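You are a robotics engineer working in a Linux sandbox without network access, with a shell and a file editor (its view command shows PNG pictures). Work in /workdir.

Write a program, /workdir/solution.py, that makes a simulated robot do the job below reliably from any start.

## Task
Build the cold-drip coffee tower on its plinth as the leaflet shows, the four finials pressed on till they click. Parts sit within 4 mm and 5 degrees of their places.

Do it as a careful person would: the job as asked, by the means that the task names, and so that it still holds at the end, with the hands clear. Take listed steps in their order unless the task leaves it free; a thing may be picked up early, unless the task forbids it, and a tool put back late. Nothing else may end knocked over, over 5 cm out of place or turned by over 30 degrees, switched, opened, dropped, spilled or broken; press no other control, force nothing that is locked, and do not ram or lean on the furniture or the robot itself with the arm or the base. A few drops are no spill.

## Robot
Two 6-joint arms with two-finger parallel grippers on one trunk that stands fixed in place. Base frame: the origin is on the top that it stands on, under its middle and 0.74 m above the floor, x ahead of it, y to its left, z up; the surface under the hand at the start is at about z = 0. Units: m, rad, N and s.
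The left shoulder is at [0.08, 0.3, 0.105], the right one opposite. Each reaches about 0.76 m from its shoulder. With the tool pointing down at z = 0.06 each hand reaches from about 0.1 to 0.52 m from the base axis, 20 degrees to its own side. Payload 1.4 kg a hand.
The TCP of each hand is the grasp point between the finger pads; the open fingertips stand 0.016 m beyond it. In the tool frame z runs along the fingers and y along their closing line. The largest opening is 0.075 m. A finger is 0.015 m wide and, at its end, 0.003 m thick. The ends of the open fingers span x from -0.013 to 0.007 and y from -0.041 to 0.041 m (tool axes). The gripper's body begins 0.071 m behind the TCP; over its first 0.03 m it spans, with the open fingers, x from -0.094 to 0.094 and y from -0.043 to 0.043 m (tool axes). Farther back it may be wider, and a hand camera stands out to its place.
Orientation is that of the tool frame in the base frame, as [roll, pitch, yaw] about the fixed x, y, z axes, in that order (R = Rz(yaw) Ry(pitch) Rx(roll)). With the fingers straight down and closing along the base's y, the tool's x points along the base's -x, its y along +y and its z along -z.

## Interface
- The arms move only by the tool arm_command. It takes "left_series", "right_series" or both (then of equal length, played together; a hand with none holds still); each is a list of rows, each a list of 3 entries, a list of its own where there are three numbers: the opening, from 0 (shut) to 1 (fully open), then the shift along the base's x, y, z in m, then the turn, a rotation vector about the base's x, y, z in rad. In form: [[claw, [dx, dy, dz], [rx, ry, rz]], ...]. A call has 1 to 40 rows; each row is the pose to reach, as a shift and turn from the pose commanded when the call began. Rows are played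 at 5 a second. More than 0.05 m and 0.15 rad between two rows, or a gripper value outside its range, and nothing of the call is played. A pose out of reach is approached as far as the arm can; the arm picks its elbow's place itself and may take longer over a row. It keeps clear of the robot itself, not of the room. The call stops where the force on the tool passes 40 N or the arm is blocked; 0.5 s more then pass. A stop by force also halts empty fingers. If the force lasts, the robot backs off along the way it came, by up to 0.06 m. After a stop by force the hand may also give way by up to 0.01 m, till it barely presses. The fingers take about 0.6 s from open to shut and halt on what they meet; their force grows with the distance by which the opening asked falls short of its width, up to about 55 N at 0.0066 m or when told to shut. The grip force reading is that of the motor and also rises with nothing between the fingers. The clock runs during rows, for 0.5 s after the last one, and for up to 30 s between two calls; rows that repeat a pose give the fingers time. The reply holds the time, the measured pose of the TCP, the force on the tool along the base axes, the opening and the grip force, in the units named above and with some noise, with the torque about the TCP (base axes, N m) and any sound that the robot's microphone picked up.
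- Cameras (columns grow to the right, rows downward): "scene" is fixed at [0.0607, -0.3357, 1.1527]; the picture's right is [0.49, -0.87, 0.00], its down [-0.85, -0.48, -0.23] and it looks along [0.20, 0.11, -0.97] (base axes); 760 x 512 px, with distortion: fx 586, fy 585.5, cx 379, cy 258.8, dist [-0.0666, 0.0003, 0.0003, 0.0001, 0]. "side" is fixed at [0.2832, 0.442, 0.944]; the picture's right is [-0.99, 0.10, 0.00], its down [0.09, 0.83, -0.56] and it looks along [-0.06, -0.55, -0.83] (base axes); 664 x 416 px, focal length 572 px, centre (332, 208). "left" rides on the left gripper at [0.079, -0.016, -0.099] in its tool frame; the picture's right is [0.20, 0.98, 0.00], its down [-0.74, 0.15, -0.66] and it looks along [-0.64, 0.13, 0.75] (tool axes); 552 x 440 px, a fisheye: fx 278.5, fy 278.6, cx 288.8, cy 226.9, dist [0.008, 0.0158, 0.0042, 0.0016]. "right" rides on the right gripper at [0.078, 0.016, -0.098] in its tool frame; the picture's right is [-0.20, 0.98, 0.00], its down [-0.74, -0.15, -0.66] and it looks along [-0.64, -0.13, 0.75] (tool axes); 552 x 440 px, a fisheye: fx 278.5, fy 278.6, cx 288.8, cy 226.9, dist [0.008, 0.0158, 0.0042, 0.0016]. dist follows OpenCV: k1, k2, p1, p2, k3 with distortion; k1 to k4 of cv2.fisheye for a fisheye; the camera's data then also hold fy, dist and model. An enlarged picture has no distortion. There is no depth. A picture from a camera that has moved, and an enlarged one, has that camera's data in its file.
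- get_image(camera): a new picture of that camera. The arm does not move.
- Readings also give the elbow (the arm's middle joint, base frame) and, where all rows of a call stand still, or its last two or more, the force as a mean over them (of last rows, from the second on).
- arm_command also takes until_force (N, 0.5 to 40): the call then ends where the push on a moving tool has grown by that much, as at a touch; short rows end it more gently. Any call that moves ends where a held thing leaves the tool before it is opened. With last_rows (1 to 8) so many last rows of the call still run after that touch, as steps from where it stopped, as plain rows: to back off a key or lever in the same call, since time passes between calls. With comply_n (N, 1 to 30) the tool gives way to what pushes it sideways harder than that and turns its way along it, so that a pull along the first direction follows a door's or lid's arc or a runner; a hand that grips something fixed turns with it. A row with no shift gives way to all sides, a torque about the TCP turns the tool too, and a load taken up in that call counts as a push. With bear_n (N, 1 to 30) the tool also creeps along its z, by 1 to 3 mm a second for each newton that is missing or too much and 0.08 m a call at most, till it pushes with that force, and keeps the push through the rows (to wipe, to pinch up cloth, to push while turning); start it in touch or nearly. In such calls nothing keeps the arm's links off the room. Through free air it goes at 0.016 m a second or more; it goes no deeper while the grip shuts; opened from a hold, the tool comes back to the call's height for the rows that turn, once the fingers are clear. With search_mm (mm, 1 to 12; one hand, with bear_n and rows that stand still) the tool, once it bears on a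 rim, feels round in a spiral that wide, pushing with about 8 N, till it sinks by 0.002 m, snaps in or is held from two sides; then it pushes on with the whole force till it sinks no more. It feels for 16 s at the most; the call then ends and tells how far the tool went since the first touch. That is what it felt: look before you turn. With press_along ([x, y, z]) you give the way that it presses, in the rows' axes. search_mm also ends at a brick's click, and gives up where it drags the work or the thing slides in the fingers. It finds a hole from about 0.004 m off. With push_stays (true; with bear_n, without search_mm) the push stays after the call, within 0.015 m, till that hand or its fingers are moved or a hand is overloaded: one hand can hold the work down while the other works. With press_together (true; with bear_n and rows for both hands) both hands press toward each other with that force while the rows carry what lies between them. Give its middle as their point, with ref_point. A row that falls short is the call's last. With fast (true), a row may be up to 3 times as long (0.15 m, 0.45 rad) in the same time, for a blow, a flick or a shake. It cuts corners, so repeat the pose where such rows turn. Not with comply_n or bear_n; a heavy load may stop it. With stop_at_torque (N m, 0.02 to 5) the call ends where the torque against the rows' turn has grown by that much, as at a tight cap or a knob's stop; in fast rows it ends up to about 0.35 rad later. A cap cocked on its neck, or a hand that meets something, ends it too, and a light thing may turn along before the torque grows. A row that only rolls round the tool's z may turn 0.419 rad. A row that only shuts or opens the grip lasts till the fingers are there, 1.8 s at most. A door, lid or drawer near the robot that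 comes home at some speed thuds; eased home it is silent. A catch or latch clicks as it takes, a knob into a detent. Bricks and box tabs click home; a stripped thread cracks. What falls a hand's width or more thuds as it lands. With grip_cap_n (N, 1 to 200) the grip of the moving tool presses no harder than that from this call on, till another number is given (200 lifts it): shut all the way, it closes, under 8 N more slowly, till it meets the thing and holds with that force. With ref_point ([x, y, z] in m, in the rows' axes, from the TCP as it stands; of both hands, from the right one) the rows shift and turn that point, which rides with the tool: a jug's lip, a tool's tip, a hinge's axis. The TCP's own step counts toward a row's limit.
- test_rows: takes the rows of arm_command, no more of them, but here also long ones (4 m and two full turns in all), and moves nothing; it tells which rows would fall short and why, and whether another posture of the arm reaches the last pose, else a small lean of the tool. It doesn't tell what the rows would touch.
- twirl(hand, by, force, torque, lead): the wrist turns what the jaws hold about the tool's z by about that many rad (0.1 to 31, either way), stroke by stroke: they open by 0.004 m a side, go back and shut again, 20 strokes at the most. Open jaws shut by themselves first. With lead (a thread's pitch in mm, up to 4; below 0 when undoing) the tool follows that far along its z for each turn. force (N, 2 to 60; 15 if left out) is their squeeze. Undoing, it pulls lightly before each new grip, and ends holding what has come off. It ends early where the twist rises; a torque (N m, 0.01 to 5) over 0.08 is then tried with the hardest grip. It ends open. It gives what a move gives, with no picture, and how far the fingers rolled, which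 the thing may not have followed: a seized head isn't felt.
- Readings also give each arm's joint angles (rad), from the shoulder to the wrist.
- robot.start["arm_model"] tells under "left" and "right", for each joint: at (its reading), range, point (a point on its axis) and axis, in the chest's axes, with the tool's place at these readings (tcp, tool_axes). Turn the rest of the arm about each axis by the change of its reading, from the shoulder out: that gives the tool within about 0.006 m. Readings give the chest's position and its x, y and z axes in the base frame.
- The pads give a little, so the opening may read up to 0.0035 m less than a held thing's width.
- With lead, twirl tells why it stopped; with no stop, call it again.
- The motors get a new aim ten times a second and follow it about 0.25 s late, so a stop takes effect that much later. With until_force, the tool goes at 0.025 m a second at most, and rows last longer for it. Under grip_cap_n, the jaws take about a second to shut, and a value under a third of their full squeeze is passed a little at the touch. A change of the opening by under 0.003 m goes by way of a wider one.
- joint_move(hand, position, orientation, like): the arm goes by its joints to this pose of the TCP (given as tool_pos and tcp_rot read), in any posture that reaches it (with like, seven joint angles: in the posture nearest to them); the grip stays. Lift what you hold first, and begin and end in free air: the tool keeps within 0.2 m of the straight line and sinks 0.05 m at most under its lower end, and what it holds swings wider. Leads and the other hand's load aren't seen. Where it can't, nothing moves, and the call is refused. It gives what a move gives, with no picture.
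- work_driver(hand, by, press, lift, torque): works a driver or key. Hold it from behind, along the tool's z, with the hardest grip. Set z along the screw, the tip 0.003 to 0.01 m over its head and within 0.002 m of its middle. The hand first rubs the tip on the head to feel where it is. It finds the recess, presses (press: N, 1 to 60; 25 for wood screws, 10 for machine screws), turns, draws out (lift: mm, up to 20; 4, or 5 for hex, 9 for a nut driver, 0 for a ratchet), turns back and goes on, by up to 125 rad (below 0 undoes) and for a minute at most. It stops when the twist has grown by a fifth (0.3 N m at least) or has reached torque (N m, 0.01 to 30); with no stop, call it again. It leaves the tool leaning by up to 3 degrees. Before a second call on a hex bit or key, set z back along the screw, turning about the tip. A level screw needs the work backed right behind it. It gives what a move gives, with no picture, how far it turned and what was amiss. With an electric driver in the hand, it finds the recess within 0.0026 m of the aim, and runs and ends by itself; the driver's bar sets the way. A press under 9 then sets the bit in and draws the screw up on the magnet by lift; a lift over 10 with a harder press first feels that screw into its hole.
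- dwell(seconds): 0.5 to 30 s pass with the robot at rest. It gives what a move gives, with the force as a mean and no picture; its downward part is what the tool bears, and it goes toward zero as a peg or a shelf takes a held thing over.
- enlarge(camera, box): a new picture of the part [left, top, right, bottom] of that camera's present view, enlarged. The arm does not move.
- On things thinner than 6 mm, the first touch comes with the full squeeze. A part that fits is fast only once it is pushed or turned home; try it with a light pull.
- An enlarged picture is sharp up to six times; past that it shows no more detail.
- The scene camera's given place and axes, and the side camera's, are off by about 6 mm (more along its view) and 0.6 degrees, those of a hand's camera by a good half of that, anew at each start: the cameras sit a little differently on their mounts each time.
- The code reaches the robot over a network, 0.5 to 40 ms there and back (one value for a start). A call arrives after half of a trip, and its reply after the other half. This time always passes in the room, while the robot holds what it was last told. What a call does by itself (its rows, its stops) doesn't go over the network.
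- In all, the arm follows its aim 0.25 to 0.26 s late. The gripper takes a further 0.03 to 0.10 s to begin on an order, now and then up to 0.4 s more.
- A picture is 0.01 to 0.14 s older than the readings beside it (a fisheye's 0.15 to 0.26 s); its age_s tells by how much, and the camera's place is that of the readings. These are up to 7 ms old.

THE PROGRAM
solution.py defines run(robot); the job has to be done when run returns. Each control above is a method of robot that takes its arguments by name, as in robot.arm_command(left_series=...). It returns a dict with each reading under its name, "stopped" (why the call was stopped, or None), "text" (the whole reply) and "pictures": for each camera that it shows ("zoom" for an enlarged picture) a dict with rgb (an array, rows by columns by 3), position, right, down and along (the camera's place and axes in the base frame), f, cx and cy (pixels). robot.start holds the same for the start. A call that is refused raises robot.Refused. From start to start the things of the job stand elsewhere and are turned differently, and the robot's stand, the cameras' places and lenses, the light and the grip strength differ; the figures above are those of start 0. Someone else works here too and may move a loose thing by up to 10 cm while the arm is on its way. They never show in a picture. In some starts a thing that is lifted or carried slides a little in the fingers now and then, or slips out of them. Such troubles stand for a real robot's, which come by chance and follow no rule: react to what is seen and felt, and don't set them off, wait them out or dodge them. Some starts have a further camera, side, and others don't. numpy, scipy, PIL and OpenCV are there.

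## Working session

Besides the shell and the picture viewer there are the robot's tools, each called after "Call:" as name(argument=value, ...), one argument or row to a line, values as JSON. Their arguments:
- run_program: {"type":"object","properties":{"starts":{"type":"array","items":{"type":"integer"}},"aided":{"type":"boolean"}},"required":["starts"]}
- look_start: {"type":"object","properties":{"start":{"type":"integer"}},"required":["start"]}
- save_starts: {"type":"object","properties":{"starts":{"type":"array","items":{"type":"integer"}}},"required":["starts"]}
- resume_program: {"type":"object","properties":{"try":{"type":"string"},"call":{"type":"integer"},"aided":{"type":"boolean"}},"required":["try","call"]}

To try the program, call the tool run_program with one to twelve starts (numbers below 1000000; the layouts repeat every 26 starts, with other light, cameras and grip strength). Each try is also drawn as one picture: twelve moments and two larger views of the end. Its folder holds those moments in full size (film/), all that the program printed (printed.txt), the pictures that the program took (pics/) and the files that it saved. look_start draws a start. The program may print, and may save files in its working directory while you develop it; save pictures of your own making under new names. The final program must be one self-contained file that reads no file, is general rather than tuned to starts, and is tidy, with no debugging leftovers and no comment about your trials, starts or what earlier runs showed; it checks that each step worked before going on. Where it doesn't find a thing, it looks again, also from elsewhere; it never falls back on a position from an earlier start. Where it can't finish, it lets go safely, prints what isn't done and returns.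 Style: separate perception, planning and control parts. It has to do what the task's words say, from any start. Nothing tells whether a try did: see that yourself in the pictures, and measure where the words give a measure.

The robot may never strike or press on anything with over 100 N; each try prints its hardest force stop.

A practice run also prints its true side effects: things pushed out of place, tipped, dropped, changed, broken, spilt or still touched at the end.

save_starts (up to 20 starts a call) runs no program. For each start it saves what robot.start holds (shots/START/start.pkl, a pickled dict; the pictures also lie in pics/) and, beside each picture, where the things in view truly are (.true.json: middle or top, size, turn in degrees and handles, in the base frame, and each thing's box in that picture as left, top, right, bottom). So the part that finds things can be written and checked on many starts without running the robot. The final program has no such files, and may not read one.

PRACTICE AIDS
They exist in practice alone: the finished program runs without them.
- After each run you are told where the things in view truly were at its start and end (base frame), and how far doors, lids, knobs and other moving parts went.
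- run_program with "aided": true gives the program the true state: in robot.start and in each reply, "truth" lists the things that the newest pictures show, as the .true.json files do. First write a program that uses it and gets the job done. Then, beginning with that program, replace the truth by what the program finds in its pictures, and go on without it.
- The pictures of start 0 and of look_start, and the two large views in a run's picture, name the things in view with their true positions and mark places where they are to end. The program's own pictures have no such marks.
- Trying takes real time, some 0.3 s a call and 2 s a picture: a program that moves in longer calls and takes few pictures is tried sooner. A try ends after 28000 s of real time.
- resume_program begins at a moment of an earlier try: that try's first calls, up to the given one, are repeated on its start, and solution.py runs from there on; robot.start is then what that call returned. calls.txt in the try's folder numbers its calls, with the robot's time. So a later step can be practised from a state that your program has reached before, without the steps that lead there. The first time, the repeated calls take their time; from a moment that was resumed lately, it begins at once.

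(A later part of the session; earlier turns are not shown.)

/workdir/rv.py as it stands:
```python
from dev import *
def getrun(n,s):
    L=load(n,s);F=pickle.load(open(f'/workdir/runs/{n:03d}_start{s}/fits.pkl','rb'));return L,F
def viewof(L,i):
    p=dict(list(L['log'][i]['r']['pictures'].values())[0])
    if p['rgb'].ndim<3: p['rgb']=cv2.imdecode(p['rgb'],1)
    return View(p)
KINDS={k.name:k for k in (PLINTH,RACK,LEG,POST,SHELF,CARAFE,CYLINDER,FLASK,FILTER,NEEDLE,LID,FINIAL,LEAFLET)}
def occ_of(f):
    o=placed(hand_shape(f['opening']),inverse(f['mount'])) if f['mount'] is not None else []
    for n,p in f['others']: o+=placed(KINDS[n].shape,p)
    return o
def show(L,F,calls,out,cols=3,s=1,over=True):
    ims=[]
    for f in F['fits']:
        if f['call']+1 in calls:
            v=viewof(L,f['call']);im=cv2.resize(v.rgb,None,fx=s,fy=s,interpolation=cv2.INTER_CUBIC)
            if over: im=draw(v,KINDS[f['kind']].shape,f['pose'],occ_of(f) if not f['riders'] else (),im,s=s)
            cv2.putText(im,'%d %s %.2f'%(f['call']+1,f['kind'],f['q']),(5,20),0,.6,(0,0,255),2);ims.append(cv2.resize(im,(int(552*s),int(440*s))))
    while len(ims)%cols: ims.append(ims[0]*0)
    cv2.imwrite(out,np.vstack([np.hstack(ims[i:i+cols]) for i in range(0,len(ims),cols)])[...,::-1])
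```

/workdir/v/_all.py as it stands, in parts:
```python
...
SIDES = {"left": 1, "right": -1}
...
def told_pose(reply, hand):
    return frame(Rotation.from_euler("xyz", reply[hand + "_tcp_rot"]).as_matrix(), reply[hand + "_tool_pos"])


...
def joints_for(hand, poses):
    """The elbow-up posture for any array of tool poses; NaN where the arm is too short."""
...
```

Call:
run_program(
  starts=[148,132,130,131,133,134,135,137,138,139,140,141],
)

```text
start 148: the program ran to its end; ended at 1149 s after 1001 calls; force stops 0; side effects: none; picture: runs/021_start148/film.png
truly, at the start (base frame, m): wooden leg middle [0.326, 0.412, 0.062], turned -109.0 degrees; brass post middle [0.378, 0.395, 0.058], turned -109.0 degrees; wooden leg middle [0.31, 0.363, 0.062], turned -109.0 degrees; brass post middle [0.361, 0.346, 0.058], turned -109.0 degrees; wooden leg middle [0.293, 0.314, 0.062], turned -109.0 degrees; brass post middle [0.345, 0.297, 0.058], turned -109.0 degrees; wooden leg middle [0.277, 0.264, 0.062], turned -109.0 degrees; brass post middle [0.328, 0.247, 0.058], turned -109.0 degrees; tower shelf middle [0.188, 0.23, 0.005], turned -90.0 degrees; tower shelf middle [0.021, 0.138, 0.005], turned 71.0 degrees; carafe middle [0.1, 0.005, 0.031], turned 48.0 degrees; narrow coffee cylinder middle [0.249, -0.111, 0.033], turned 14.0 degrees; wide water flask middle [0.452, -0.302, 0.036], turned -154.0 degrees; drip filter middle [0.229, -0.245, 0.03], turned -64.0 degrees; valve needle middle [0.286, 0.207, 0.057], turned -109.0 degrees; flask lid middle [0.221, -0.395, 0.012], turned -95.0 degrees
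truly, at the end (base frame, m): wooden leg middle [0.231, -0.012, 0.072], turned 151.0 degrees; brass post middle [0.195, 0.092, 0.163], turned -160.0 degrees; wooden leg middle [0.231, 0.092, 0.072], turned 150.0 degrees; brass post middle [0.231, 0.092, 0.163], turned -170.0 degrees; wooden leg middle [0.195, 0.092, 0.072], turned -109.0 degrees; brass post middle [0.195, -0.012, 0.163], turned -139.0 degrees; wooden leg middle [0.195, -0.012, 0.072], turned -99.0 degrees; brass post middle [0.23, -0.012, 0.163], turned -151.0 degrees; tower shelf middle [0.213, 0.04, 0.109], turned -90.0 degrees; tower shelf middle [0.213, 0.04, 0.197], turned -90.0 degrees; carafe middle [0.214, 0.04, 0.051], turned 159.0 degrees; narrow coffee cylinder middle [0.213, 0.04, 0.131], turned -10.0 degrees; wide water flask middle [0.212, 0.041, 0.222], turned -93.0 degrees; drip filter middle [0.213, 0.041, 0.147], turned 17.0 degrees; valve needle middle [0.212, 0.04, 0.239], turned -150.0 degrees; flask lid middle [0.212, 0.041, 0.264], turned 26.0 degrees
21 240 []

start 132: the program ran to its end; ended at 1234 s after 1013 calls; force stops 0; side effects: none; picture: runs/021_start132/film.png
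truly, at the start (base frame, m): wooden leg middle [0.343, 0.058, 0.062], turned -72.0 degrees; brass post middle [0.395, 0.074, 0.058], turned -72.0 degrees; wooden leg middle [0.359, 0.008, 0.062], turned -72.0 degrees; brass post middle [0.411, 0.025, 0.058], turned -72.0 degrees; wooden leg middle [0.375, -0.041, 0.062], turned -72.0 degrees; brass post middle [0.426, -0.025, 0.058], turned -72.0 degrees; wooden leg middle [0.391, -0.091, 0.062], turned -72.0 degrees; brass post middle [0.442, -0.074, 0.058], turned -72.0 degrees; tower shelf middle [0.049, -0.164, 0.005], turned 0.0 degrees; tower shelf middle [0.134, 0.001, 0.005], turned -25.0 degrees; carafe middle [0.271, -0.618, 0.031], turned -177.0 degrees; narrow coffee cylinder middle [0.166, -0.607, 0.033], turned -97.0 degrees; wide water flask middle [0.144, -0.454, 0.036], turned 4.0 degrees; drip filter middle [0.443, -0.282, 0.03], turned 18.0 degrees; valve needle middle [0.432, -0.132, 0.057], turned -72.0 degrees; flask lid middle [0.218, -0.731, 0.012], turned -141.0 degrees
truly, at the end (base frame, m): wooden leg middle [0.245, -0.258, 0.072], turned -130.0 degrees; brass post middle [0.245, -0.258, 0.163], turned -113.0 degrees; wooden leg middle [0.281, -0.258, 0.072], turned -99.0 degrees; brass post middle [0.282, -0.258, 0.163], turned -110.0 degrees; wooden leg middle [0.245, -0.362, 0.072], turned -109.0 degrees; brass post middle [0.245, -0.362, 0.163], turned -131.0 degrees; wooden leg middle [0.281, -0.362, 0.072], turned -120.0 degrees; brass post middle [0.281, -0.362, 0.163], turned -130.0 degrees; tower shelf middle [0.264, -0.309, 0.197], turned -90.0 degrees; tower shelf middle [0.263, -0.31, 0.109], turned -90.0 degrees; carafe middle [0.263, -0.309, 0.051], turned -167.0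 degrees; narrow coffee cylinder middle [0.263, -0.309, 0.131], turned -27.0 degrees; wide water flask middle [0.264, -0.309, 0.222], turned 15.0 degrees; drip filter middle [0.263, -0.31, 0.147], turned 39.0 degrees; valve needle middle [0.264, -0.309, 0.239], turned -90.0 degrees; flask lid middle [0.265, -0.309, 0.264], turned -70.0 degrees
21 240 ['88 MISHAP the arm fell short of its aim']

start 130: the program ran to its end; ended at 1190 s after 1020 calls; force stops 0; side effects: none; picture: runs/021_start130/film.png
truly, at the start (base frame, m): wooden leg middle [0.359, 0.138, 0.062], turned -83.0 degrees; brass post middle [0.412, 0.144, 0.058], turned -83.0 degrees; wooden leg middle [0.365, 0.087, 0.062], turned -83.0 degrees; brass post middle [0.419, 0.093, 0.058], turned -83.0 degrees; wooden leg middle [0.371, 0.035, 0.062], turned -83.0 degrees; brass post middle [0.425, 0.041, 0.058], turned -83.0 degrees; wooden leg middle [0.377, -0.017, 0.062], turned -83.0 degrees; brass post middle [0.431, -0.01, 0.058], turned -83.0 degrees; tower shelf middle [0.206, -0.035, 0.005], turned -8.0 degrees; tower shelf middle [0.198, 0.122, 0.005], turned -42.0 degrees; carafe middle [0.234, -0.358, 0.031], turned -11.0 degrees; narrow coffee cylinder middle [0.154, -0.384, 0.033], turned 79.0 degrees; wide water flask middle [0.421, -0.206, 0.036], turned -157.0 degrees; drip filter middle [0.052, -0.458, 0.03], turned 19.0 degrees; valve needle middle [0.41, -0.065, 0.057], turned -83.0 degrees; flask lid middle [0.396, -0.654, 0.012], turned 8.0 degrees
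truly, at the end (base frame, m): wooden leg middle [0.246, -0.158, 0.072], turned -129.0 degrees; brass post middle [0.246, -0.158, 0.163], turned -89.0 degrees; wooden leg middle [0.281, -0.158, 0.072], turned -109.0 degrees; brass post middle [0.282, -0.158, 0.163], turned -99.0 degrees; wooden leg middle [0.245, -0.262, 0.072], turned -150.0 degrees; brass post middle [0.246, -0.262, 0.163], turned -120.0 degrees; wooden leg middle [0.281, -0.262, 0.072], turned -111.0 degrees; brass post middle [0.281, -0.262, 0.163], turned -110.0 degrees; tower shelf middle [0.264, -0.211, 0.197], turned -90.0 degrees; tower shelf middle [0.263, -0.21, 0.109], turned -90.0 degrees; carafe middle [0.263, -0.21, 0.051], turned -11.0 degrees; narrow coffee cylinder middle [0.263, -0.21, 0.131], turned 169.0 degrees; wide water flask middle [0.265, -0.211, 0.222], turned -166.0 degrees; drip filter middle [0.262, -0.21, 0.147], turned 169.0 degrees; valve needle middle [0.265, -0.211, 0.239], turned -110.0 degrees; flask lid middle [0.265, -0.211, 0.264], turned 81.0 degrees
21 259 ['891 MISHAP the rack is not where it was']

start 131: the program ran to its end; ended at 1177 s after 1023 calls; force stops 0; side effects: none; picture: runs/021_start131/film.png
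truly, at the start (base frame, m): wooden leg middle [0.428, 0.352, 0.062], turned -104.0 degrees; brass post middle [0.481, 0.34, 0.058], turned -104.0 degrees; wooden leg middle [0.416, 0.302, 0.062], turned -104.0 degrees; brass post middle [0.469, 0.289, 0.058], turned -104.0 degrees; wooden leg middle [0.404, 0.251, 0.062], turned -104.0 degrees; brass post middle [0.456, 0.239, 0.058], turned -104.0 degrees; wooden leg middle [0.391, 0.201, 0.062], turned -104.0 degrees; brass post middle [0.444, 0.188, 0.058], turned -104.0 degrees; tower shelf middle [0.146, 0.175, 0.005], turned -165.0 degrees; tower shelf middle [0.265, 0.31, 0.005], turned 81.0 degrees; carafe middle [0.428, -0.315, 0.031], turned 108.0 degrees; narrow coffee cylinder middle [0.443, -0.473, 0.033], turned 111.0 degrees; wide water flask middle [0.136, -0.145, 0.036], turned 43.0 degrees; drip filter middle [0.219, -0.483, 0.03], turned 68.0 degrees; valve needle middle [0.405, 0.144, 0.057], turned -104.0 degrees; flask lid middle [0.331, -0.379, 0.012], turned -16.0 degrees
truly, at the end (base frame, m): wooden leg middle [0.245, 0.042, 0.072], turned -109.0 degrees; brass post middle [0.281, 0.043, 0.163], turned -159.0 degrees; wooden leg middle [0.281, 0.042, 0.072], turned -150.0 degrees; brass post middle [0.245, -0.062, 0.163], turned -130.0 degrees; wooden leg middle [0.245, -0.062, 0.072], turned -109.0 degrees; brass post middle [0.245, 0.042, 0.163], turned -119.0 degrees; wooden leg middle [0.281, -0.062, 0.072], turned -149.0 degrees; brass post middle [0.281, -0.062, 0.163], turned -149.0 degrees; tower shelf middle [0.263, -0.009, 0.197], turned 90.0 degrees; tower shelf middle [0.263, -0.009, 0.109], turned -90.0 degrees; carafe middle [0.263, -0.01, 0.051], turned 158.0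 degrees; narrow coffee cylinder middle [0.263, -0.009, 0.131], turned -169.0 degrees; wide water flask middle [0.263, -0.009, 0.222], turned 74.0 degrees; drip filter middle [0.263, -0.008, 0.147], turned 167.0 degrees; valve needle middle [0.263, -0.009, 0.239], turned -139.0 degrees; flask lid middle [0.264, -0.009, 0.264], turned 54.0 degrees
21 242 []

start 133: the program ran to its end; ended at 157 s after 105 calls; force stops 0; side effects: none; picture: runs/021_start133/film.png
truly, at the start (base frame, m): wooden leg middle [0.245, 0.446, 0.062], turned -101.0 degrees; brass post middle [0.298, 0.435, 0.058], turned -101.0 degrees; wooden leg middle [0.236, 0.395, 0.062], turned -101.0 degrees; brass post middle [0.289, 0.384, 0.058], turned -101.0 degrees; wooden leg middle [0.226, 0.344, 0.062], turned -101.0 degrees; brass post middle [0.279, 0.333, 0.058], turned -101.0 degrees; wooden leg middle [0.216, 0.293, 0.062], turned -101.0 degrees; brass post middle [0.269, 0.282, 0.058], turned -101.0 degrees; tower shelf middle [0.4, 0.386, 0.005], turned 100.0 degrees; tower shelf middle [0.112, 0.452, 0.005], turned 99.0 degrees; carafe middle [0.097, 0.043, 0.031], turned 104.0 degrees; narrow coffee cylinder middle [0.385, -0.017, 0.033], turned -168.0 degrees; wide water flask middle [0.118, -0.056, 0.036], turned 127.0 degrees; drip filter middle [0.173, -0.174, 0.03], turned 143.0 degrees; valve needle middle [0.232, 0.236, 0.057], turned -101.0 degrees; flask lid middle [0.333, -0.166, 0.012], turned 27.0 degrees
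truly, at the end (base frame, m): wooden leg middle [0.245, 0.446, 0.062], turned -101.0 degrees; brass post middle [0.298, 0.435, 0.058], turned -101.0 degrees; wooden leg middle [0.236, 0.395, 0.062], turned -101.0 degrees; brass post middle [0.289, 0.384, 0.058], turned -101.0 degrees; wooden leg middle [0.226, 0.344, 0.062], turned -101.0 degrees; brass post middle [0.279, 0.333, 0.058], turned -101.0 degrees; wooden leg middle [0.216, 0.293, 0.062], turned -101.0 degrees; brass post middle [0.269, 0.282, 0.058], turned -101.0 degrees; tower shelf middle [0.4, 0.386, 0.005], turned 100.0 degrees; tower shelf middle [0.112, 0.452, 0.005], turned 99.0 degrees; carafe middle [0.085, 0.116, 0.031], turned 109.0 degrees; narrow coffee cylinder middle [0.385, -0.017, 0.033], turned -168.0 degrees; wide water flask middle [0.118, -0.056, 0.036], turned 127.0 degrees; drip filter middle [0.173, -0.174, 0.03], turned 143.0 degrees; valve needle middle [0.232, 0.236, 0.057], turned -101.0 degrees; flask lid middle [0.333, -0.166, 0.012], turned 27.0 degrees
1 241 ['59 MISHAP there is no free path', '70 MISHAP there is no free path', '73 MISHAP there is no free path', '76 MISHAP there is no free path', '79 MISHAP there is no free path', '82 MISHAP there is no free path']

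start 134: the program ran to its end; ended at 1305 s after 1093 calls; force stops 0; side effects: none; picture: runs/021_start134/film.png
truly, at the start (base frame, m): wooden leg middle [0.414, 0.048, 0.062], turned -92.0 degrees; brass post middle [0.468, 0.046, 0.058], turned -92.0 degrees; wooden leg middle [0.412, -0.004, 0.062], turned -92.0 degrees; brass post middle [0.466, -0.006, 0.058], turned -92.0 degrees; wooden leg middle [0.41, -0.056, 0.062], turned -92.0 degrees; brass post middle [0.464, -0.058, 0.058], turned -92.0 degrees; wooden leg middle [0.408, -0.108, 0.062], turned -92.0 degrees; brass post middle [0.462, -0.11, 0.058], turned -92.0 degrees; tower shelf middle [0.308, -0.015, 0.005], turned -107.0 degrees; tower shelf middle [0.127, 0.177, 0.005], turned -97.0 degrees; carafe middle [0.3, -0.569, 0.031], turned 10.0 degrees; narrow coffee cylinder middle [0.116, -0.129, 0.033], turned 113.0 degrees; wide water flask middle [0.359, -0.446, 0.036], turned 43.0 degrees; drip filter middle [0.357, -0.305, 0.03], turned 13.0 degrees; valve needle middle [0.433, -0.161, 0.057], turned -92.0 degrees; flask lid middle [0.102, -0.461, 0.012], turned 53.0 degrees
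truly, at the end (base frame, m): wooden leg middle [0.245, -0.158, 0.072], turned -139.0 degrees; brass post middle [0.246, -0.158, 0.163], turned -100.0 degrees; wooden leg middle [0.281, -0.158, 0.072], turned -110.0 degrees; brass post middle [0.281, -0.157, 0.163], turned -100.0 degrees; wooden leg middle [0.281, -0.262, 0.072], turned -141.0 degrees; brass post middle [0.246, -0.262, 0.163], turned -111.0 degrees; wooden leg middle [0.245, -0.262, 0.072], turned -120.0 degrees; brass post middle [0.281, -0.262, 0.163], turned -111.0 degrees; tower shelf middle [0.263, -0.21, 0.109], turned -90.0 degrees; tower shelf middle [0.264, -0.209, 0.197], turned 90.0 degrees; carafe middle [0.263, -0.209, 0.051], turned 130.0 degrees; narrow coffee cylinder middle [0.263, -0.21, 0.131], turned 103.0 degrees; wide water flask middle [0.265, -0.209, 0.222], turned 113.0 degrees; drip filter middle [0.264, -0.209, 0.147], turned 24.0 degrees; valve needle middle [0.265, -0.209, 0.239], turned -111.0 degrees; flask lid middle [0.265, -0.209, 0.264], turned 82.0 degrees
21 240 []

start 135: the program ran to its end; ended at 1101 s after 984 calls; force stops 0; side effects: none; picture: runs/021_start135/film.png
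truly, at the start (base frame, m): wooden leg middle [0.344, 0.299, 0.062], turned -92.0 degrees; brass post middle [0.398, 0.296, 0.058], turned -92.0 degrees; wooden leg middle [0.342, 0.247, 0.062], turned -92.0 degrees; brass post middle [0.396, 0.244, 0.058], turned -92.0 degrees; wooden leg middle [0.34, 0.195, 0.062], turned -92.0 degrees; brass post middle [0.393, 0.192, 0.058], turned -92.0 degrees; wooden leg middle [0.337, 0.143, 0.062], turned -92.0 degrees; brass post middle [0.391, 0.141, 0.058], turned -92.0 degrees; tower shelf middle [0.402, -0.08, 0.005], turned 20.0 degrees; tower shelf middle [0.191, 0.257, 0.005], turned 53.0 degrees; carafe middle [0.588, -0.329, 0.031], turned -24.0 degrees; narrow coffee cylinder middle [0.131, -0.066, 0.033], turned 38.0 degrees; wide water flask middle [0.369, -0.368, 0.036], turned -97.0 degrees; drip filter middle [0.259, -0.523, 0.03], turned -67.0 degrees; valve needle middle [0.362, 0.09, 0.057], turned -92.0 degrees; flask lid middle [0.169, -0.248, 0.012], turned 86.0 degrees
truly, at the end (base frame, m): brass post middle [0.281, -0.058, 0.163], turned -150.0 degrees; wooden leg middle [0.245, -0.058, 0.072], turned -90.0 degrees; brass post middle [0.245, -0.058, 0.163], turned -120.0 degrees; wooden leg middle [0.245, -0.162, 0.072], turned -129.0 degrees; brass post middle [0.245, -0.161, 0.163], turned -110.0 degrees; wooden leg middle [0.281, -0.162, 0.072], turned -119.0 degrees; brass post middle [0.281, -0.161, 0.163], turned -121.0 degrees; tower shelf middle [0.263, -0.11, 0.109], turned 90.0 degrees; tower shelf middle [0.263, -0.11, 0.197], turned -90.0 degrees; carafe middle [0.264, -0.109, 0.051], turned -24.0 degrees; narrow coffee cylinder middle [0.263, -0.11, 0.131], turned 8.0 degrees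; wide water flask middle [0.263, -0.11, 0.222], turned -48.0 degrees; drip filter middle [0.262, -0.11, 0.147], turned 23.0 degrees; valve needle middle [0.264, -0.111, 0.239], turned -120.0 degrees; flask lid middle [0.264, -0.111, 0.264], turned 97.0 degrees; finial middle [0.245, -0.058, 0.214], turned 179.0 degrees
21 241 []

start 137: the program ran to its end; ended at 1293 s after 1078 calls; force stops 0; side effects: none; picture: runs/021_start137/film.png
truly, at the start (base frame, m): wooden leg middle [0.322, 0.149, 0.062], turned -97.0 degrees; brass post middle [0.376, 0.142, 0.058], turned -97.0 degrees; wooden leg middle [0.315, 0.097, 0.062], turned -97.0 degrees; brass post middle [0.369, 0.091, 0.058], turned -97.0 degrees; wooden leg middle [0.309, 0.046, 0.062], turned -97.0 degrees; brass post middle [0.362, 0.039, 0.058], turned -97.0 degrees; wooden leg middle [0.302, -0.006, 0.062], turned -97.0 degrees; brass post middle [0.356, -0.013, 0.058], turned -97.0 degrees; tower shelf middle [0.054, -0.113, 0.005], turned -21.0 degrees; tower shelf middle [0.132, 0.092, 0.005], turned -35.0 degrees; carafe middle [0.532, -0.517, 0.031], turned -27.0 degrees; narrow coffee cylinder middle [0.403, -0.602, 0.033], turned -98.0 degrees; wide water flask middle [0.334, -0.702, 0.036], turned 143.0 degrees; drip filter middle [0.426, -0.342, 0.03], turned 140.0 degrees; valve needle middle [0.322, -0.061, 0.057], turned -97.0 degrees; flask lid middle [0.207, -0.387, 0.012], turned 70.0 degrees
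truly, at the end (base frame, m): wooden leg middle [0.245, -0.158, 0.072], turned -150.0 degrees; brass post middle [0.246, -0.158, 0.163], turned -120.0 degrees; wooden leg middle [0.281, -0.158, 0.072], turned -119.0 degrees; brass post middle [0.281, -0.158, 0.163], turned -119.0 degrees; wooden leg middle [0.281, -0.262, 0.072], turned -140.0 degrees; brass post middle [0.246, -0.262, 0.163], turned -139.0 degrees; wooden leg middle [0.245, -0.262, 0.072], turned -150.0 degrees; brass post middle [0.281, -0.262, 0.163], turned -129.0 degrees; tower shelf middle [0.263, -0.21, 0.197], turned -90.0 degrees; tower shelf middle [0.263, -0.21, 0.109], turned -90.0 degrees; carafe middle [0.264, -0.209, 0.051], turned 63.0 degrees; narrow coffee cylinder middle [0.264, -0.211, 0.131], turned -38.0 degrees; wide water flask middle [0.263, -0.21, 0.222], turned -117.0 degrees; drip filter middle [0.264, -0.211, 0.147], turned 160.0 degrees; valve needle middle [0.322, -0.061, 0.057], turned -97.0 degrees; flask lid middle [0.207, -0.387, 0.012], turned 70.0 degrees
19 266 ['776 MISHAP the finial is not where it was', '888 MISHAP the rack is not where it was', '913 MISHAP the rack is not where it was', '938 MISHAP the rack is not where it was', '963 MISHAP the rack is not where it was', '988 MISHAP the rack is not where it was']

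start 138: the program ran to its end; ended at 1027 s after 948 calls; force stops 0; side effects: none; picture: runs/021_start138/film.png
truly, at the start (base frame, m): wooden leg middle [0.324, 0.356, 0.062], turned -78.0 degrees; brass post middle [0.377, 0.367, 0.058], turned -78.0 degrees; wooden leg middle [0.335, 0.305, 0.062], turned -78.0 degrees; brass post middle [0.388, 0.316, 0.058], turned -78.0 degrees; wooden leg middle [0.345, 0.254, 0.062], turned -78.0 degrees; brass post middle [0.398, 0.265, 0.058], turned -78.0 degrees; wooden leg middle [0.356, 0.203, 0.062], turned -78.0 degrees; brass post middle [0.409, 0.214, 0.058], turned -78.0 degrees; tower shelf middle [0.206, 0.157, 0.005], turned 30.0 degrees; tower shelf middle [0.187, 0.34, 0.005], turned -54.0 degrees; carafe middle [0.277, -0.324, 0.031], turned 50.0 degrees; narrow coffee cylinder middle [0.39, 0.07, 0.033], turned -130.0 degrees; wide water flask middle [0.397, -0.238, 0.036], turned 91.0 degrees; drip filter middle [0.36, -0.123, 0.03], turned 21.0 degrees; valve needle middle [0.393, 0.158, 0.057], turned -78.0 degrees; flask lid middle [0.452, -0.151, 0.012], turned -131.0 degrees
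truly, at the end (base frame, m): wooden leg middle [0.245, -0.062, 0.072], turned -89.0 degrees; brass post middle [0.281, -0.062, 0.163], turned -150.0 degrees; wooden leg middle [0.245, 0.042, 0.072], turned -80.0 degrees; brass post middle [0.245, -0.062, 0.163], turned -110.0 degrees; wooden leg middle [0.281, 0.042, 0.072], turned -69.0 degrees; brass post middle [0.281, 0.042, 0.163], turned -120.0 degrees; wooden leg middle [0.281, -0.062, 0.072], turned -90.0 degrees; brass post middle [0.245, 0.042, 0.163], turned -100.0 degrees; tower shelf middle [0.262, -0.01, 0.109], turned -90.0 degrees; tower shelf middle [0.263, -0.011, 0.197], turned -90.0 degrees; carafe middle [0.263, -0.011, 0.051], turned 119.0 degrees; narrow coffee cylinder middle [0.262, -0.01, 0.131], turned -161.0 degrees; wide water flask middle [0.264, -0.011, 0.222], turned 141.0 degrees; drip filter middle [0.263, -0.01, 0.147], turned 50.0 degrees; valve needle middle [0.264, -0.012, 0.239], turned -120.0 degrees; flask lid middle [0.264, -0.011, 0.264], turned -106.0 degrees
21 240 []

start 139: the program ran to its end; ended at 1250 s after 1048 calls; force stops 0; side effects: none; picture: runs/021_start139/film.png
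truly, at the start (base frame, m): wooden leg middle [0.104, 0.177, 0.062], turned -74.0 degrees; brass post middle [0.156, 0.192, 0.058], turned -74.0 degrees; wooden leg middle [0.119, 0.127, 0.062], turned -74.0 degrees; brass post middle [0.17, 0.142, 0.058], turned -74.0 degrees; wooden leg middle [0.133, 0.077, 0.062], turned -74.0 degrees; brass post middle [0.185, 0.092, 0.058], turned -74.0 degrees; wooden leg middle [0.148, 0.027, 0.062], turned -74.0 degrees; brass post middle [0.2, 0.042, 0.058], turned -74.0 degrees; tower shelf middle [0.36, -0.075, 0.005], turned -103.0 degrees; tower shelf middle [-0.021, -0.156, 0.005], turned -20.0 degrees; carafe middle [0.562, -0.245, 0.031], turned 3.0 degrees; narrow coffee cylinder middle [0.456, -0.397, 0.033], turned 0.0 degrees; wide water flask middle [0.39, -0.313, 0.036], turned 5.0 degrees; drip filter middle [0.694, -0.325, 0.03], turned 87.0 degrees; valve needle middle [0.189, -0.015, 0.057], turned -74.0 degrees; flask lid middle [0.464, -0.555, 0.012], turned 51.0 degrees
truly, at the end (base frame, m): wooden leg middle [0.215, -0.15, 0.072], turned -151.0 degrees; brass post middle [0.215, -0.15, 0.163], turned 168.0 degrees; wooden leg middle [0.24, -0.125, 0.072], turned -101.0 degrees; brass post middle [0.24, -0.125, 0.163], turned -150.0 degrees; wooden leg middle [0.288, -0.224, 0.072], turned -141.0 degrees; brass post middle [0.288, -0.224, 0.163], turned -130.0 degrees; wooden leg middle [0.313, -0.198, 0.072], turned -131.0 degrees; brass post middle [0.314, -0.198, 0.163], turned -122.0 degrees; tower shelf middle [0.264, -0.174, 0.109], turned -45.0 degrees; tower shelf middle [0.265, -0.174, 0.197], turned 135.0 degrees; carafe middle [0.264, -0.174, 0.051], turned 23.0 degrees; narrow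 coffee cylinder middle [0.264, -0.174, 0.131], turned 40.0 degrees; wide water flask middle [0.265, -0.173, 0.222], turned 46.0 degrees; drip filter middle [0.265, -0.173, 0.147], turned 116.0 degrees; valve needle middle [0.265, -0.173, 0.239], turned -110.0 degrees; flask lid middle [0.265, -0.172, 0.264], turned 109.0 degrees
21 241 []

start 140: the program ran to its end; ended at 1626 s after 1308 calls; force stops 0; side effects: none; picture: runs/021_start140/film.png
truly, at the start (base frame, m): wooden leg middle [0.362, 0.396, 0.062], turned -76.0 degrees; brass post middle [0.414, 0.409, 0.058], turned -76.0 degrees; wooden leg middle [0.374, 0.346, 0.062], turned -76.0 degrees; brass post middle [0.427, 0.359, 0.058], turned -76.0 degrees; wooden leg middle [0.387, 0.295, 0.062], turned -76.0 degrees; brass post middle [0.439, 0.308, 0.058], turned -76.0 degrees; wooden leg middle [0.4, 0.245, 0.062], turned -76.0 degrees; brass post middle [0.452, 0.258, 0.058], turned -76.0 degrees; tower shelf middle [0.415, 0.089, 0.005], turned -141.0 degrees; tower shelf middle [0.236, 0.21, 0.005], turned -157.0 degrees; carafe middle [0.446, -0.287, 0.031], turned -139.0 degrees; narrow coffee cylinder middle [0.156, 0.025, 0.033], turned 40.0 degrees; wide water flask middle [0.271, -0.427, 0.036], turned 133.0 degrees; drip filter middle [0.402, -0.106, 0.03], turned -175.0 degrees; valve needle middle [0.439, 0.201, 0.057], turned -76.0 degrees; flask lid middle [0.011, -0.157, 0.012], turned 93.0 degrees
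truly, at the end (base frame, m): brass post middle [0.275, -0.013, 0.163], turned -146.0 degrees; wooden leg middle [0.245, -0.012, 0.072], turned -89.0 degrees; brass post middle [0.241, 0.091, 0.163], turned -99.0 degrees; brass post middle [0.419, -0.067, 0.007], turned -139.0 degrees; wooden leg middle [0.245, 0.092, 0.072], turned -77.0 degrees; brass post middle [0.277, 0.09, 0.163], turned -114.0 degrees; tower shelf middle [0.254, 0.038, 0.198], turned 89.0 degrees; tower shelf middle [0.263, 0.04, 0.109], turned 90.0 degrees; carafe middle [0.263, 0.039, 0.051], turned -79.0 degrees; narrow coffee cylinder middle [0.263, 0.04, 0.131], turned 81.0 degrees; wide water flask middle [0.271, -0.427, 0.036], turned 133.0 degrees; drip filter middle [0.263, 0.041, 0.148], turned -144.0 degrees; valve needle middle [0.439, 0.201, 0.057], turned -76.0 degrees; flask lid middle [0.011, -0.157, 0.012], turned 93.0 degrees; finial middle [0.117, -0.087, 0.012], turned 15.0 degrees; finial middle [0.511, -0.362, 0.012], turned 73.0 degrees
15 248 ['682 MISHAP the brass post does not go in', '830 MISHAP the brass post does not go in', '976 MISHAP there is no free path', '1081 MISHAP the finial is not home', '1113 MISHAP the seat of the finial is not seen', '1153 MISHAP the seat of the finial is not seen']

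start 141: the program ran to its end; ended at 1153 s after 975 calls; force stops 0; side effects: none; picture: runs/021_start141/film.png
truly, at the start (base frame, m): wooden leg middle [0.402, 0.192, 0.062], turned -109.0 degrees; brass post middle [0.453, 0.174, 0.058], turned -109.0 degrees; wooden leg middle [0.385, 0.143, 0.062], turned -109.0 degrees; brass post middle [0.436, 0.125, 0.058], turned -109.0 degrees; wooden leg middle [0.368, 0.094, 0.062], turned -109.0 degrees; brass post middle [0.419, 0.076, 0.058], turned -109.0 degrees; wooden leg middle [0.351, 0.045, 0.062], turned -109.0 degrees; brass post middle [0.402, 0.027, 0.058], turned -109.0 degrees; tower shelf middle [0.401, -0.168, 0.005], turned 74.0 degrees; tower shelf middle [0.075, -0.128, 0.005], turned -89.0 degrees; carafe middle [0.164, -0.304, 0.031], turned 101.0 degrees; narrow coffee cylinder middle [0.373, -0.498, 0.033], turned 115.0 degrees; wide water flask middle [0.354, -0.663, 0.036], turned 27.0 degrees; drip filter middle [0.309, -0.391, 0.03], turned 111.0 degrees; valve needle middle [0.359, -0.013, 0.057], turned -109.0 degrees; flask lid middle [0.148, -0.518, 0.012], turned -115.0 degrees
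truly, at the end (base frame, m): wooden leg middle [0.281, -0.158, 0.072], turned -160.0 degrees; brass post middle [0.246, -0.157, 0.163], turned -121.0 degrees; wooden leg middle [0.245, -0.158, 0.072], turned -131.0 degrees; brass post middle [0.282, -0.158, 0.163], turned -131.0 degrees; wooden leg middle [0.245, -0.262, 0.072], turned -171.0 degrees; brass post middle [0.245, -0.262, 0.163], turned -151.0 degrees; wooden leg middle [0.281, -0.262, 0.072], turned -120.0 degrees; brass post middle [0.281, -0.262, 0.163], turned -140.0 degrees; tower shelf middle [0.263, -0.21, 0.109], turned 90.0 degrees; tower shelf middle [0.264, -0.209, 0.197], turned 90.0 degrees; carafe middle [0.263, -0.211, 0.051], turned -129.0 degrees; narrow coffee cylinder middle [0.264, -0.21, 0.131], turned 165.0 degrees; wide water flask middle [0.264, -0.209, 0.222], turned 117.0 degrees; drip filter middle [0.263, -0.21, 0.147], turned 151.0 degrees; valve needle middle [0.264, -0.209, 0.239], turned -101.0 degrees; flask lid middle [0.264, -0.208, 0.264], turned -12.0 degrees
21 242 []
```

```bash
cd /workdir; grep -vE "  see|settle" runs/021_start133/notes.txt | cut -c1-210 | head -30; echo; awk '$1>=884 && $1<=915' runs/021_start137/notes.txt | cut -c1-130 | head -20
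```

```text
25 survey scene {'shelf': 1, 'finial': 1}
32 survey scene {}
59 STEP carafe right 0.92 8 0.057 True 
59 MISHAP there is no free path
63   vanished carafe
70 survey scene {}
70 MISHAP there is no free path
73 MISHAP there is no free path
76 MISHAP there is no free path
79 MISHAP there is no free path
82 MISHAP there is no free path
85 MISHAP there is no free path
88 MISHAP there is no free path
90 Traceback (most recent call last):
  File "solution.py", line 2581, in run
    b.build()
    ~~~~~~~^^
  File "solution.py", line 2438, in build
    raise Stuck(f"the {step.kind.name} could not be seated")
<run_path>.Stuck: the carafe could not be seated

91   test left hand would fall short: row 2, 3 (row 2: the arm would meet the other arm; short by 0.023 m and 0.017 rad; no clear posture reaches the last pose from here; it does with the tool turned by [0.175,
92   test left hand would fall short: row 2, 3, 4 (row 2: the arm would meet the other arm; short by 0.023 m and 0.017 rad; no clear posture reaches the last pose from here; it does with the tool turned by [0.1
93   test left hand would fall short: row 2, 3, 4 (row 2: the arm would meet the other arm; short by 0.023 m and 0.017 rad; no clear posture reaches the last pose from here; it does with the tool turned by [0.1
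94   test left hand would fall short: row 2, 3, 4 (row 2: the arm would meet the other arm; short by 0.023 m and 0.017 rad; no clear posture reaches the last pose from here; it does with the tool turned by [0.1
95   test left hand would fall short: row 2, 3, 4 (row 2: the arm would meet the other arm; short by 0.023 m and 0.017 rad; no clear posture reaches the last pose from here; it does with the tool turned by [0.1
96   test left hand would fall short: row 2, 3, 4 (row 2: the arm would meet the other arm; short by 0.023 m and 0.052 rad; no clear posture reaches the last pose from here; it does with the tool turned by [0.1
97   test left hand would fall short: row 2, 3, 4 (row 2: the arm would meet the other arm; short by 0.03 m and 0.07 rad; no clear posture reaches the last pose from here; it does with the tool turned by [0.175
98   test left hand would fall short: row 2, 3, 4 (row 2: the arm would meet the other arm; short by 0.037 m and 0.105 rad; no clear posture reaches the last pose from here; it does with the tool turned by [0.1
99   test left hand would fall short: row 2, 3, 4, 5 (row 2: the arm would meet the other arm; short by 0.02 m and 0.052 rad; no clear posture reaches the last pose from here; it does with the tool turned by [0

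884 STEP valve needle left 0.81 75 0.008 True 
887     see le rack 0.87 28 [-1.6  2.5  2.2] [6. 9. 6.]
888     see le rack 0.87 28 [-1.7  2.5  2.3] [7. 9. 5.]
888 MISHAP the rack is not where it was
904 survey scene {}
908 STEP valve needle left 0.81 75 0.008 True 
912     see le rack 0.81 25 [1.1 1.1 2. ] [5. 7. 6.]
913     see le rack 0.77 22 [1.1 1.2 1.5] [5. 7. 6.]
913 MISHAP the rack is not where it was
```

```bash
cd /workdir && grep -E "STEP|MISHAP|LOST|placed|entered|home|upset|heard" runs/021_start140/notes.txt | awk '$1>=540' | cut -c1-110 | head -75
```

```text
540   upset left brass post 0.65 0.72 [  0.1  -1.8  -4.2 145.1  44.4 -12.7]
543   upset left brass post 0.67 0.73 [-0.6  5.5 -1.4 55.9 17.2 -5.1]
556   entered 10.2 [-20.1  16.5 -10.2  36.5  51.9 -23.9]
572   entered -0.2 [-8.3  1.8  0.2 -3.   8.9 -6.4]
588   entered -0.3 [-13.5   4.7   0.3  -4.4  26.1  18.4]
589   heard thud
604   entered -1.1 [-12.4   4.7   1.1   0.3  18.4  11.8]
606   upset left brass post 0.61 0.71 [ 0.4 -3.   0.5 53.2 11.2  0.8]
620   entered 6.9 [-11.4  10.6  -6.9  22.4  40.9  14.1]
622   upset left brass post 0.59 0.71 [ -0.1   1.6   4.1 -87.6  -5.8  -1. ]
636   entered 8.8 [-16.7  14.8  -8.8  36.8  75.6 -69.2]
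651   entered 8.7 [-15.7  13.6  -8.7  37.4  63.5  18. ]
666   entered 7.3 [-12.    8.7  -7.3  13.6  37.9  10.2]
681   entered 6.7 [-14.6   9.4  -6.7  23.4  20.8 -44.2]
682 MISHAP the brass post does not go in
699   upset side brass post 0.22 0.77 [  8.    0.3   2.8  20.   87.2 -60.9]
709   entered 2.1 [ -2.6   1.6  -2.1  27.2  25.4 -24.4]
724   entered 3.7 [-3.3  3.2 -3.7  3.6 17.3 -3.2]
739   entered 5.4 [-3.4  3.2 -5.4 14.9 37.3  7.9]
754   entered 7.6 [-5.2  4.9 -7.6  7.  30.   4.3]
769   entered 8.4 [-9.9  8.6 -8.4 14.9 22.9 -7.9]
784   entered 8.6 [-8.2  8.9 -8.6 21.2 36.5 10.4]
799   entered 8.2 [-10.8   7.5  -8.2  21.5  20.1 -76.3]
814   entered 9.3 [ -9.1   7.5  -9.3  21.8  38.  -31.6]
819   upset right brass post 0.53 0.64 [ 3.4  1.6 -0.1  2.6 20.6 52.1]
829   entered 10.9 [-15.9  13.6 -10.9  26.8  36.1 -35.4]
830 MISHAP the brass post does not go in
848 STEP brass post left 1.03 30 0.014 True 
871   upset right brass post 0.75 0.82 [ 0.9  3.5  0.2 -2.5 -2.4 -2.2]
874   entered -8.0 [  0.3   0.1   8.  -28.7 -40.5 -10.4]
880   home? -1.8 False
887   placed [True, True] [ 1.8 -2.3 -1.2] 0.5
891 STEP brass post left 0.96 30 0.014 True 
919   entered -9.2 [ -0.5   0.3   9.2 -45.2 -25.8  10.1]
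924   home? 0.2 False
930   placed [True, True] [-0.4 -0.1  0.5] 0.1
934 STEP shelf left 0.54 36 0.058 True 
963   entered -8.5 [ -0.    0.1  10.5 -27.1 -35.5  -1.4]
967   home? 1.3 False
972   placed [True, True] [ 0.5  0.1 -0.3] 0.2
976 STEP finial left 0.69 30 0.019 True 
976 MISHAP there is no free path
989 STEP finial left 0.69 30 0.019 True 
1016   heard snap
1016   entered -9.1 [ -0.3   0.9   9.1 -37.2 -26.1   3.3]
1018   home? 0.4 True
1024   placed [True, True] [ 0.  0. -0.] 0.5
1032 STEP finial right 0.68 36 0.019 True 
1065   entered -11.1 [  1.2   1.3  11.1  38.6 -28.3  50.4]
1068   heard pop
1075   home? -4.7 False
1080   upset right finial 0.17 0.75 [   2.9   -4.6   -5.1 -272.2   18.   -47.9]
1081   placed [True, False] [-10.   -1.3  -7.9] 13.6
1081 MISHAP the finial is not home
1087 STEP finial right 0.61 36 0.019 True 
1113 MISHAP the seat of the finial is not seen
1131 STEP finial right 0.62 36 0.019 True 
1153 MISHAP the seat of the finial is not seen
1169 MISHAP the seat of the finial is not seen
1187 STEP finial right 0.62 36 0.019 True 
1210 MISHAP the seat of the finial is not seen
1226 MISHAP the seat of the finial is not seen
1244 STEP finial right 0.62 36 0.019 True 
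1264   upset right finial 0.72 0.78 [ -0.2   0.3  -0.6 -76.8 -16.   -6.7]
1267 MISHAP the seat of the finial is not seen
1283 MISHAP the seat of the finial is not seen
```

```bash
cd /workdir && awk '$1>=490 && $1<=606' runs/021_start140/notes.txt | grep -v "settle" | cut -c1-112 | head -78
```

```text
490   grip brass post 0.0126 52.6
491     see le brass post* 0.91 180 [ 0.5  0.  -0.1] [-3.  7.  1.]
493     see le brass post* 0.93 179 [-0.2  0.1  0.1] [-3.  7.  1.]
497     see le brass post* 0.90 181 [-0.1  0.3  0.1] [-0. -2. -0.]
498     see le shelf 0.84 259 [ 1.2  0.1 -0.4] [-3. -0.  1.]
500     see le brass post* 0.88 181 [-0.1  0.   0.1] [-1.  0.  0.]
501     see le shelf 0.80 264 [-0.4 -0.2  0.1] [-1.  1. -2.]
502     see le wooden leg 0.92 185 [-1.3  0.5  1.4] [-2. -4. -2.]
503     see ri shelf 0.67 282 [-0.3  0.2  0.1] [ 0. -2.  1.]
503     see ri wooden leg 0.71 209 [ 0.3  0.1 -0.2] [-1. -1.  0.]
503     see ri brass post* 0.98 121 [-0.   0.8 -0. ] [-2. -1. -1.]
503   second view True
506   entered -7.9 [ -0.1   0.3   7.9 -34.6 -12.6  -0.6]
507   down [ 0.   0.4  0.1 -0.4 -0.5 -0.5] [-0.2, -1.7, 2.6]
509     see le brass post* 0.91 180 [ 0.3 -0.2 -0. ] [-1. -1.  0.]
510     see le shelf 0.81 248 [ 0.4  0.1 -0.3] [-1. -1. -0.]
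511     see ri shelf 0.67 268 [-0. -0.  0.] [-1. -2. -1.]
511     see ri wooden leg 0.80 152 [ 0.2  0.2 -0.3] [1. 3. 0.]
511     see ri brass post* 0.94 121 [ 0.1  0.3 -0.1] [-3. -3. -1.]
511   second view True
511   home? 0.2 False
515     see le shelf 0.89 249 [-0.4 -0.7  0.2] [-3. -1. -3.]
516     see le brass post 0.88 271 [-0.6  0.3  1. ] [-1. -2. -0.]
517     see ri shelf 0.64 268 [-0.1 -0.   0.2] [ 1. -3.  0.]
517     see ri wooden leg 0.80 152 [ 0.2  0.4 -0.4] [-0.  4.  0.]
517     see ri brass post 0.82 270 [ 0.4 -0.3 -0.5] [ 1. 10.  0.]
517   placed [True, True] [-0.4 -0.5  0.4] 0.2
518     see le brass post 0.88 271 [-0.8 -0.2  0.9] [-1. -2. -0.]
521 STEP brass post left 1.03 30 0.014 True 
524     see le rack 0.92 235 [-0.7 -0.   0.1] [2. 6. 2.]
525     see le brass post 0.92 272 [-0.2 -0.   0.4] [-1. -4. -0.]
527     see le brass post 0.94 271 [-0.  -0.2  0.3] [ 0. -1. -0.]
529     see le brass post 0.92 268 [-0.4  0.1 -0.6] [-0.  3.  0.]
533   grip brass post 0.0126 52.8
534     see le brass post* 0.91 181 [ 0.3 -0.4  0.6] [ 3.  2. -2.]
536     see le brass post* 0.64 179 [-0.4 -0.1  0.2] [-3.  9.  1.]
540   upset left brass post 0.65 0.72 [  0.1  -1.8  -4.2 145.1  44.4 -12.7]
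540     see le brass post* 0.72 176 [-3.9  2.3 -0.3] [ 77. 128.  32.]
541     see le shelf 0.80 292 [-3.6 -3.   1.1] [ 5.  7. 46.]
543   upset left brass post 0.67 0.73 [-0.6  5.5 -1.4 55.9 17.2 -5.1]
543     see le brass post* 0.73 141 [-0.3  0.2  5.7] [29. 50. 12.]
544     see le shelf 0.76 300 [0.5 1.6 0.1] [ 6. -4. 12.]
545     see le wooden leg 0.85 161 [ 1.7 -0.3 -0.2] [ -8. -39.  -1.]
546     see ri shelf 0.69 275 [-1.7 -0.6  0.1] [ 2. -5. 27.]
546     see ri wooden leg 0.14 126 [ 0.5 -0.5 -0.8] [ 5.  6. -1.]
546     see ri brass post* 0.56 109 [-1.4  1.2  0.7] [-36. -58.  -7.]
546   second view True
556   entered 10.2 [-20.1  16.5 -10.2  36.5  51.9 -23.9]
558     see le brass post* 0.72 156 [ 0.9 -0.6 -1. ] [-2. -1. -2.]
559     see le shelf 0.32 266 [-1.7 -1.7 -1.2] [-13.  17.  23.]
560     see le wooden leg 0.55 154 [-0.8  0.8  0.5] [ 27. -27.  -0.]
561     see ri shelf 0.23 277 [-1.3 -0.4  0. ] [12. -7. 12.]
561     see ri wooden leg 0.09 133 [-1.9  0.4 -0.8] [-1. -3.  2.]
561     see ri brass post* 0.65 103 [-3.2  2.8  1.4] [10. 13.  2.]
562     see si shelf 0.23 202 [-2.4 -1.2  0.7] [  5. -15.  -6.]
562     see si wooden leg 0.26 88 [-2.5 -4.5  6.7] [ 2. 27. -2.]
562     see si brass post* 0.30 125 [ 0.2  0.7 -0.7] [1. 1. 0.]
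562   second view False
572   entered -0.2 [-8.3  1.8  0.2 -3.   8.9 -6.4]
574     see le brass post* 0.73 155 [ 1.4 -0.9 -0.1] [ -8. -12.   1.]
575     see le shelf 0.23 262 [-2.2 -1.8  0.2] [-15.  17.   9.]
576     see le wooden leg 0.82 161 [-0.3 -1.   1. ] [-26. -59.  -1.]
577     see ri shelf 0.21 284 [ 1.7 -1.5  0.1] [11. -4. -1.]
577     see ri wooden leg 0.20 131 [ 0.9 -1.1 -1.1] [-4. -8. -1.]
577     see ri brass post* 0.52 106 [-0.2  1.3  1.9] [-1. -2.  1.]
578     see si shelf 0.25 199 [-2.  -0.6 -1. ] [  8. -16.  -7.]
578     see si wooden leg 0.59 83 [ 2.6  1.4 -2.7] [ -2. -29.   0.]
578     see si brass post* 0.30 127 [ 0.8  1.  -1.2] [13. 13.  1.]
578   second view False
588   entered -0.3 [-13.5   4.7   0.3  -4.4  26.1  18.4]
589   heard thud
590     see le brass post* 0.68 153 [ 0.9 -0.5 -0.1] [ 1. -0.  1.]
591     see le shelf 0.24 265 [-2.1 -2.4 -0.5] [-19.  25.   5.]
592     see le wooden leg 0.85 171 [ 0.3 -0.6  1.7] [-17. -30.  -1.]
593     see ri shelf 0.43 288 [-0.4 -3.1 -3.1] [-24. -10.  31.]
593     see ri wooden leg 0.14 136 [-3.4  1.9  0.7] [1. 5. 3.]
593     see ri brass post* 0.50 137 [ 2.9 -1.6 -1. ] [-5. -8. -2.]
594     see si shelf 0.26 213 [-2.8 -1.2  1.4] [  2. -11.  -1.]
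```

```bash
cd /workdir && cat > m18.py <<'E'
from rv import *
L,F=getrun(21,133)
for i in list(range(36,72)):
    e=L['log'][i];r=e['r']
    if 'left_tool_pos' in r and e['name']!='test_rows' and e['name'] not in('enlarge','get_image'): print(i+1,e['name'],list(e['args'])[:1],[np.round(joints_for(h,told_pose(r,h)),2).tolist() for h in SIDES],np.round(r['right_tool_pos'],3))
print([(n,p[:2,3].round(2).tolist()) for n,p in F['bodies'] if 'leg' not in n and 'post' not in n])
E
python m18.py | cut -c1-420
```

```text
39 arm_command ['right_series'] [[0.38, -0.7, 1.6, 1.47, -0.0, -0.01], [1.2, 0.18, 1.61, 1.01, 0.01, 0.03]] [0.191 0.034 0.128]
43 arm_command ['right_series'] [[0.38, -0.7, 1.6, 1.47, -0.0, -0.01], [0.49, 0.06, 1.79, 1.19, -0.84, -1.42]] [ 0.283 -0.072  0.144]
47 arm_command ['right_series'] [[0.38, -0.7, 1.6, 1.47, -0.0, -0.01], [0.65, -0.46, 2.24, 0.76, -0.64, -0.72]] [ 0.217 -0.086  0.145]
51 arm_command ['right_series'] [[0.38, -0.7, 1.6, 1.47, -0.0, -0.01], [1.22, -0.73, 2.41, 0.62, 0.03, 0.02]] [ 0.148 -0.072  0.145]
55 arm_command ['right_series'] [[0.38, -0.7, 1.6, 1.47, -0.0, -0.01], [1.38, 0.5, 1.16, 1.41, 0.34, 1.36]] [0.153 0.092 0.129]
60 arm_command ['left_series'] [[0.39, -0.7, 1.6, 1.47, 0.0, -0.0], [1.38, 0.5, 1.17, 1.41, 0.34, 1.36]] [0.153 0.092 0.129]
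61 arm_command ['right_series'] [[0.39, -0.7, 1.6, 1.47, 0.0, -0.0], [1.38, 0.5, 1.16, 1.41, 0.34, 1.36]] [0.153 0.092 0.129]
65 arm_command ['left_series'] [[0.38, -0.7, 1.6, 1.47, -0.01, -0.0], [1.38, 0.5, 1.17, 1.41, 0.34, 1.36]] [0.153 0.092 0.129]
66 joint_move ['hand'] [[0.38, -0.7, 1.6, 1.47, -0.01, -0.01], [1.38, 0.5, 1.17, 1.41, 0.34, 1.36]] [0.153 0.092 0.129]
68 arm_command ['left_series'] [[1.69, -0.35, 1.35, 1.45, 0.01, 0.01], [1.38, 0.5, 1.17, 1.41, 0.34, 1.36]] [0.153 0.092 0.129]
71 arm_command ['left_series'] [[1.7, -0.35, 1.35, 1.45, 0.01, 0.01], [1.38, 0.5, 1.17, 1.41, 0.34, 1.36]] [0.153 0.092 0.129]
72 arm_command ['right_series'] [[1.7, -0.35, 1.35, 1.45, 0.01, 0.01], [1.38, 0.5, 1.17, 1.41, 0.34, 1.36]] [0.153 0.092 0.129]
[('plinth', [0.21, 0.09]), ('leaflet', [0.48, 0.1]), ('rack', [0.25, 0.34]), ('valve needle', [0.23, 0.24]), ('shelf', [0.4, 0.39]), ('water flask', [0.12, -0.05]), ('coffee cylinder', [0.38, -0.01]), ('drip filter', [0.17, -0.17]), ('lid', [0.33, -0.16]), ('finial', [0.33, 0.15]), ('finial', [0.35, -0.08]), ('finial', [0.25, -0.11]), ('shelf', [0.11, 0.45]), ('finial', [0.2, -0.24]), ('carafe', [0.08, 0.12])]
```

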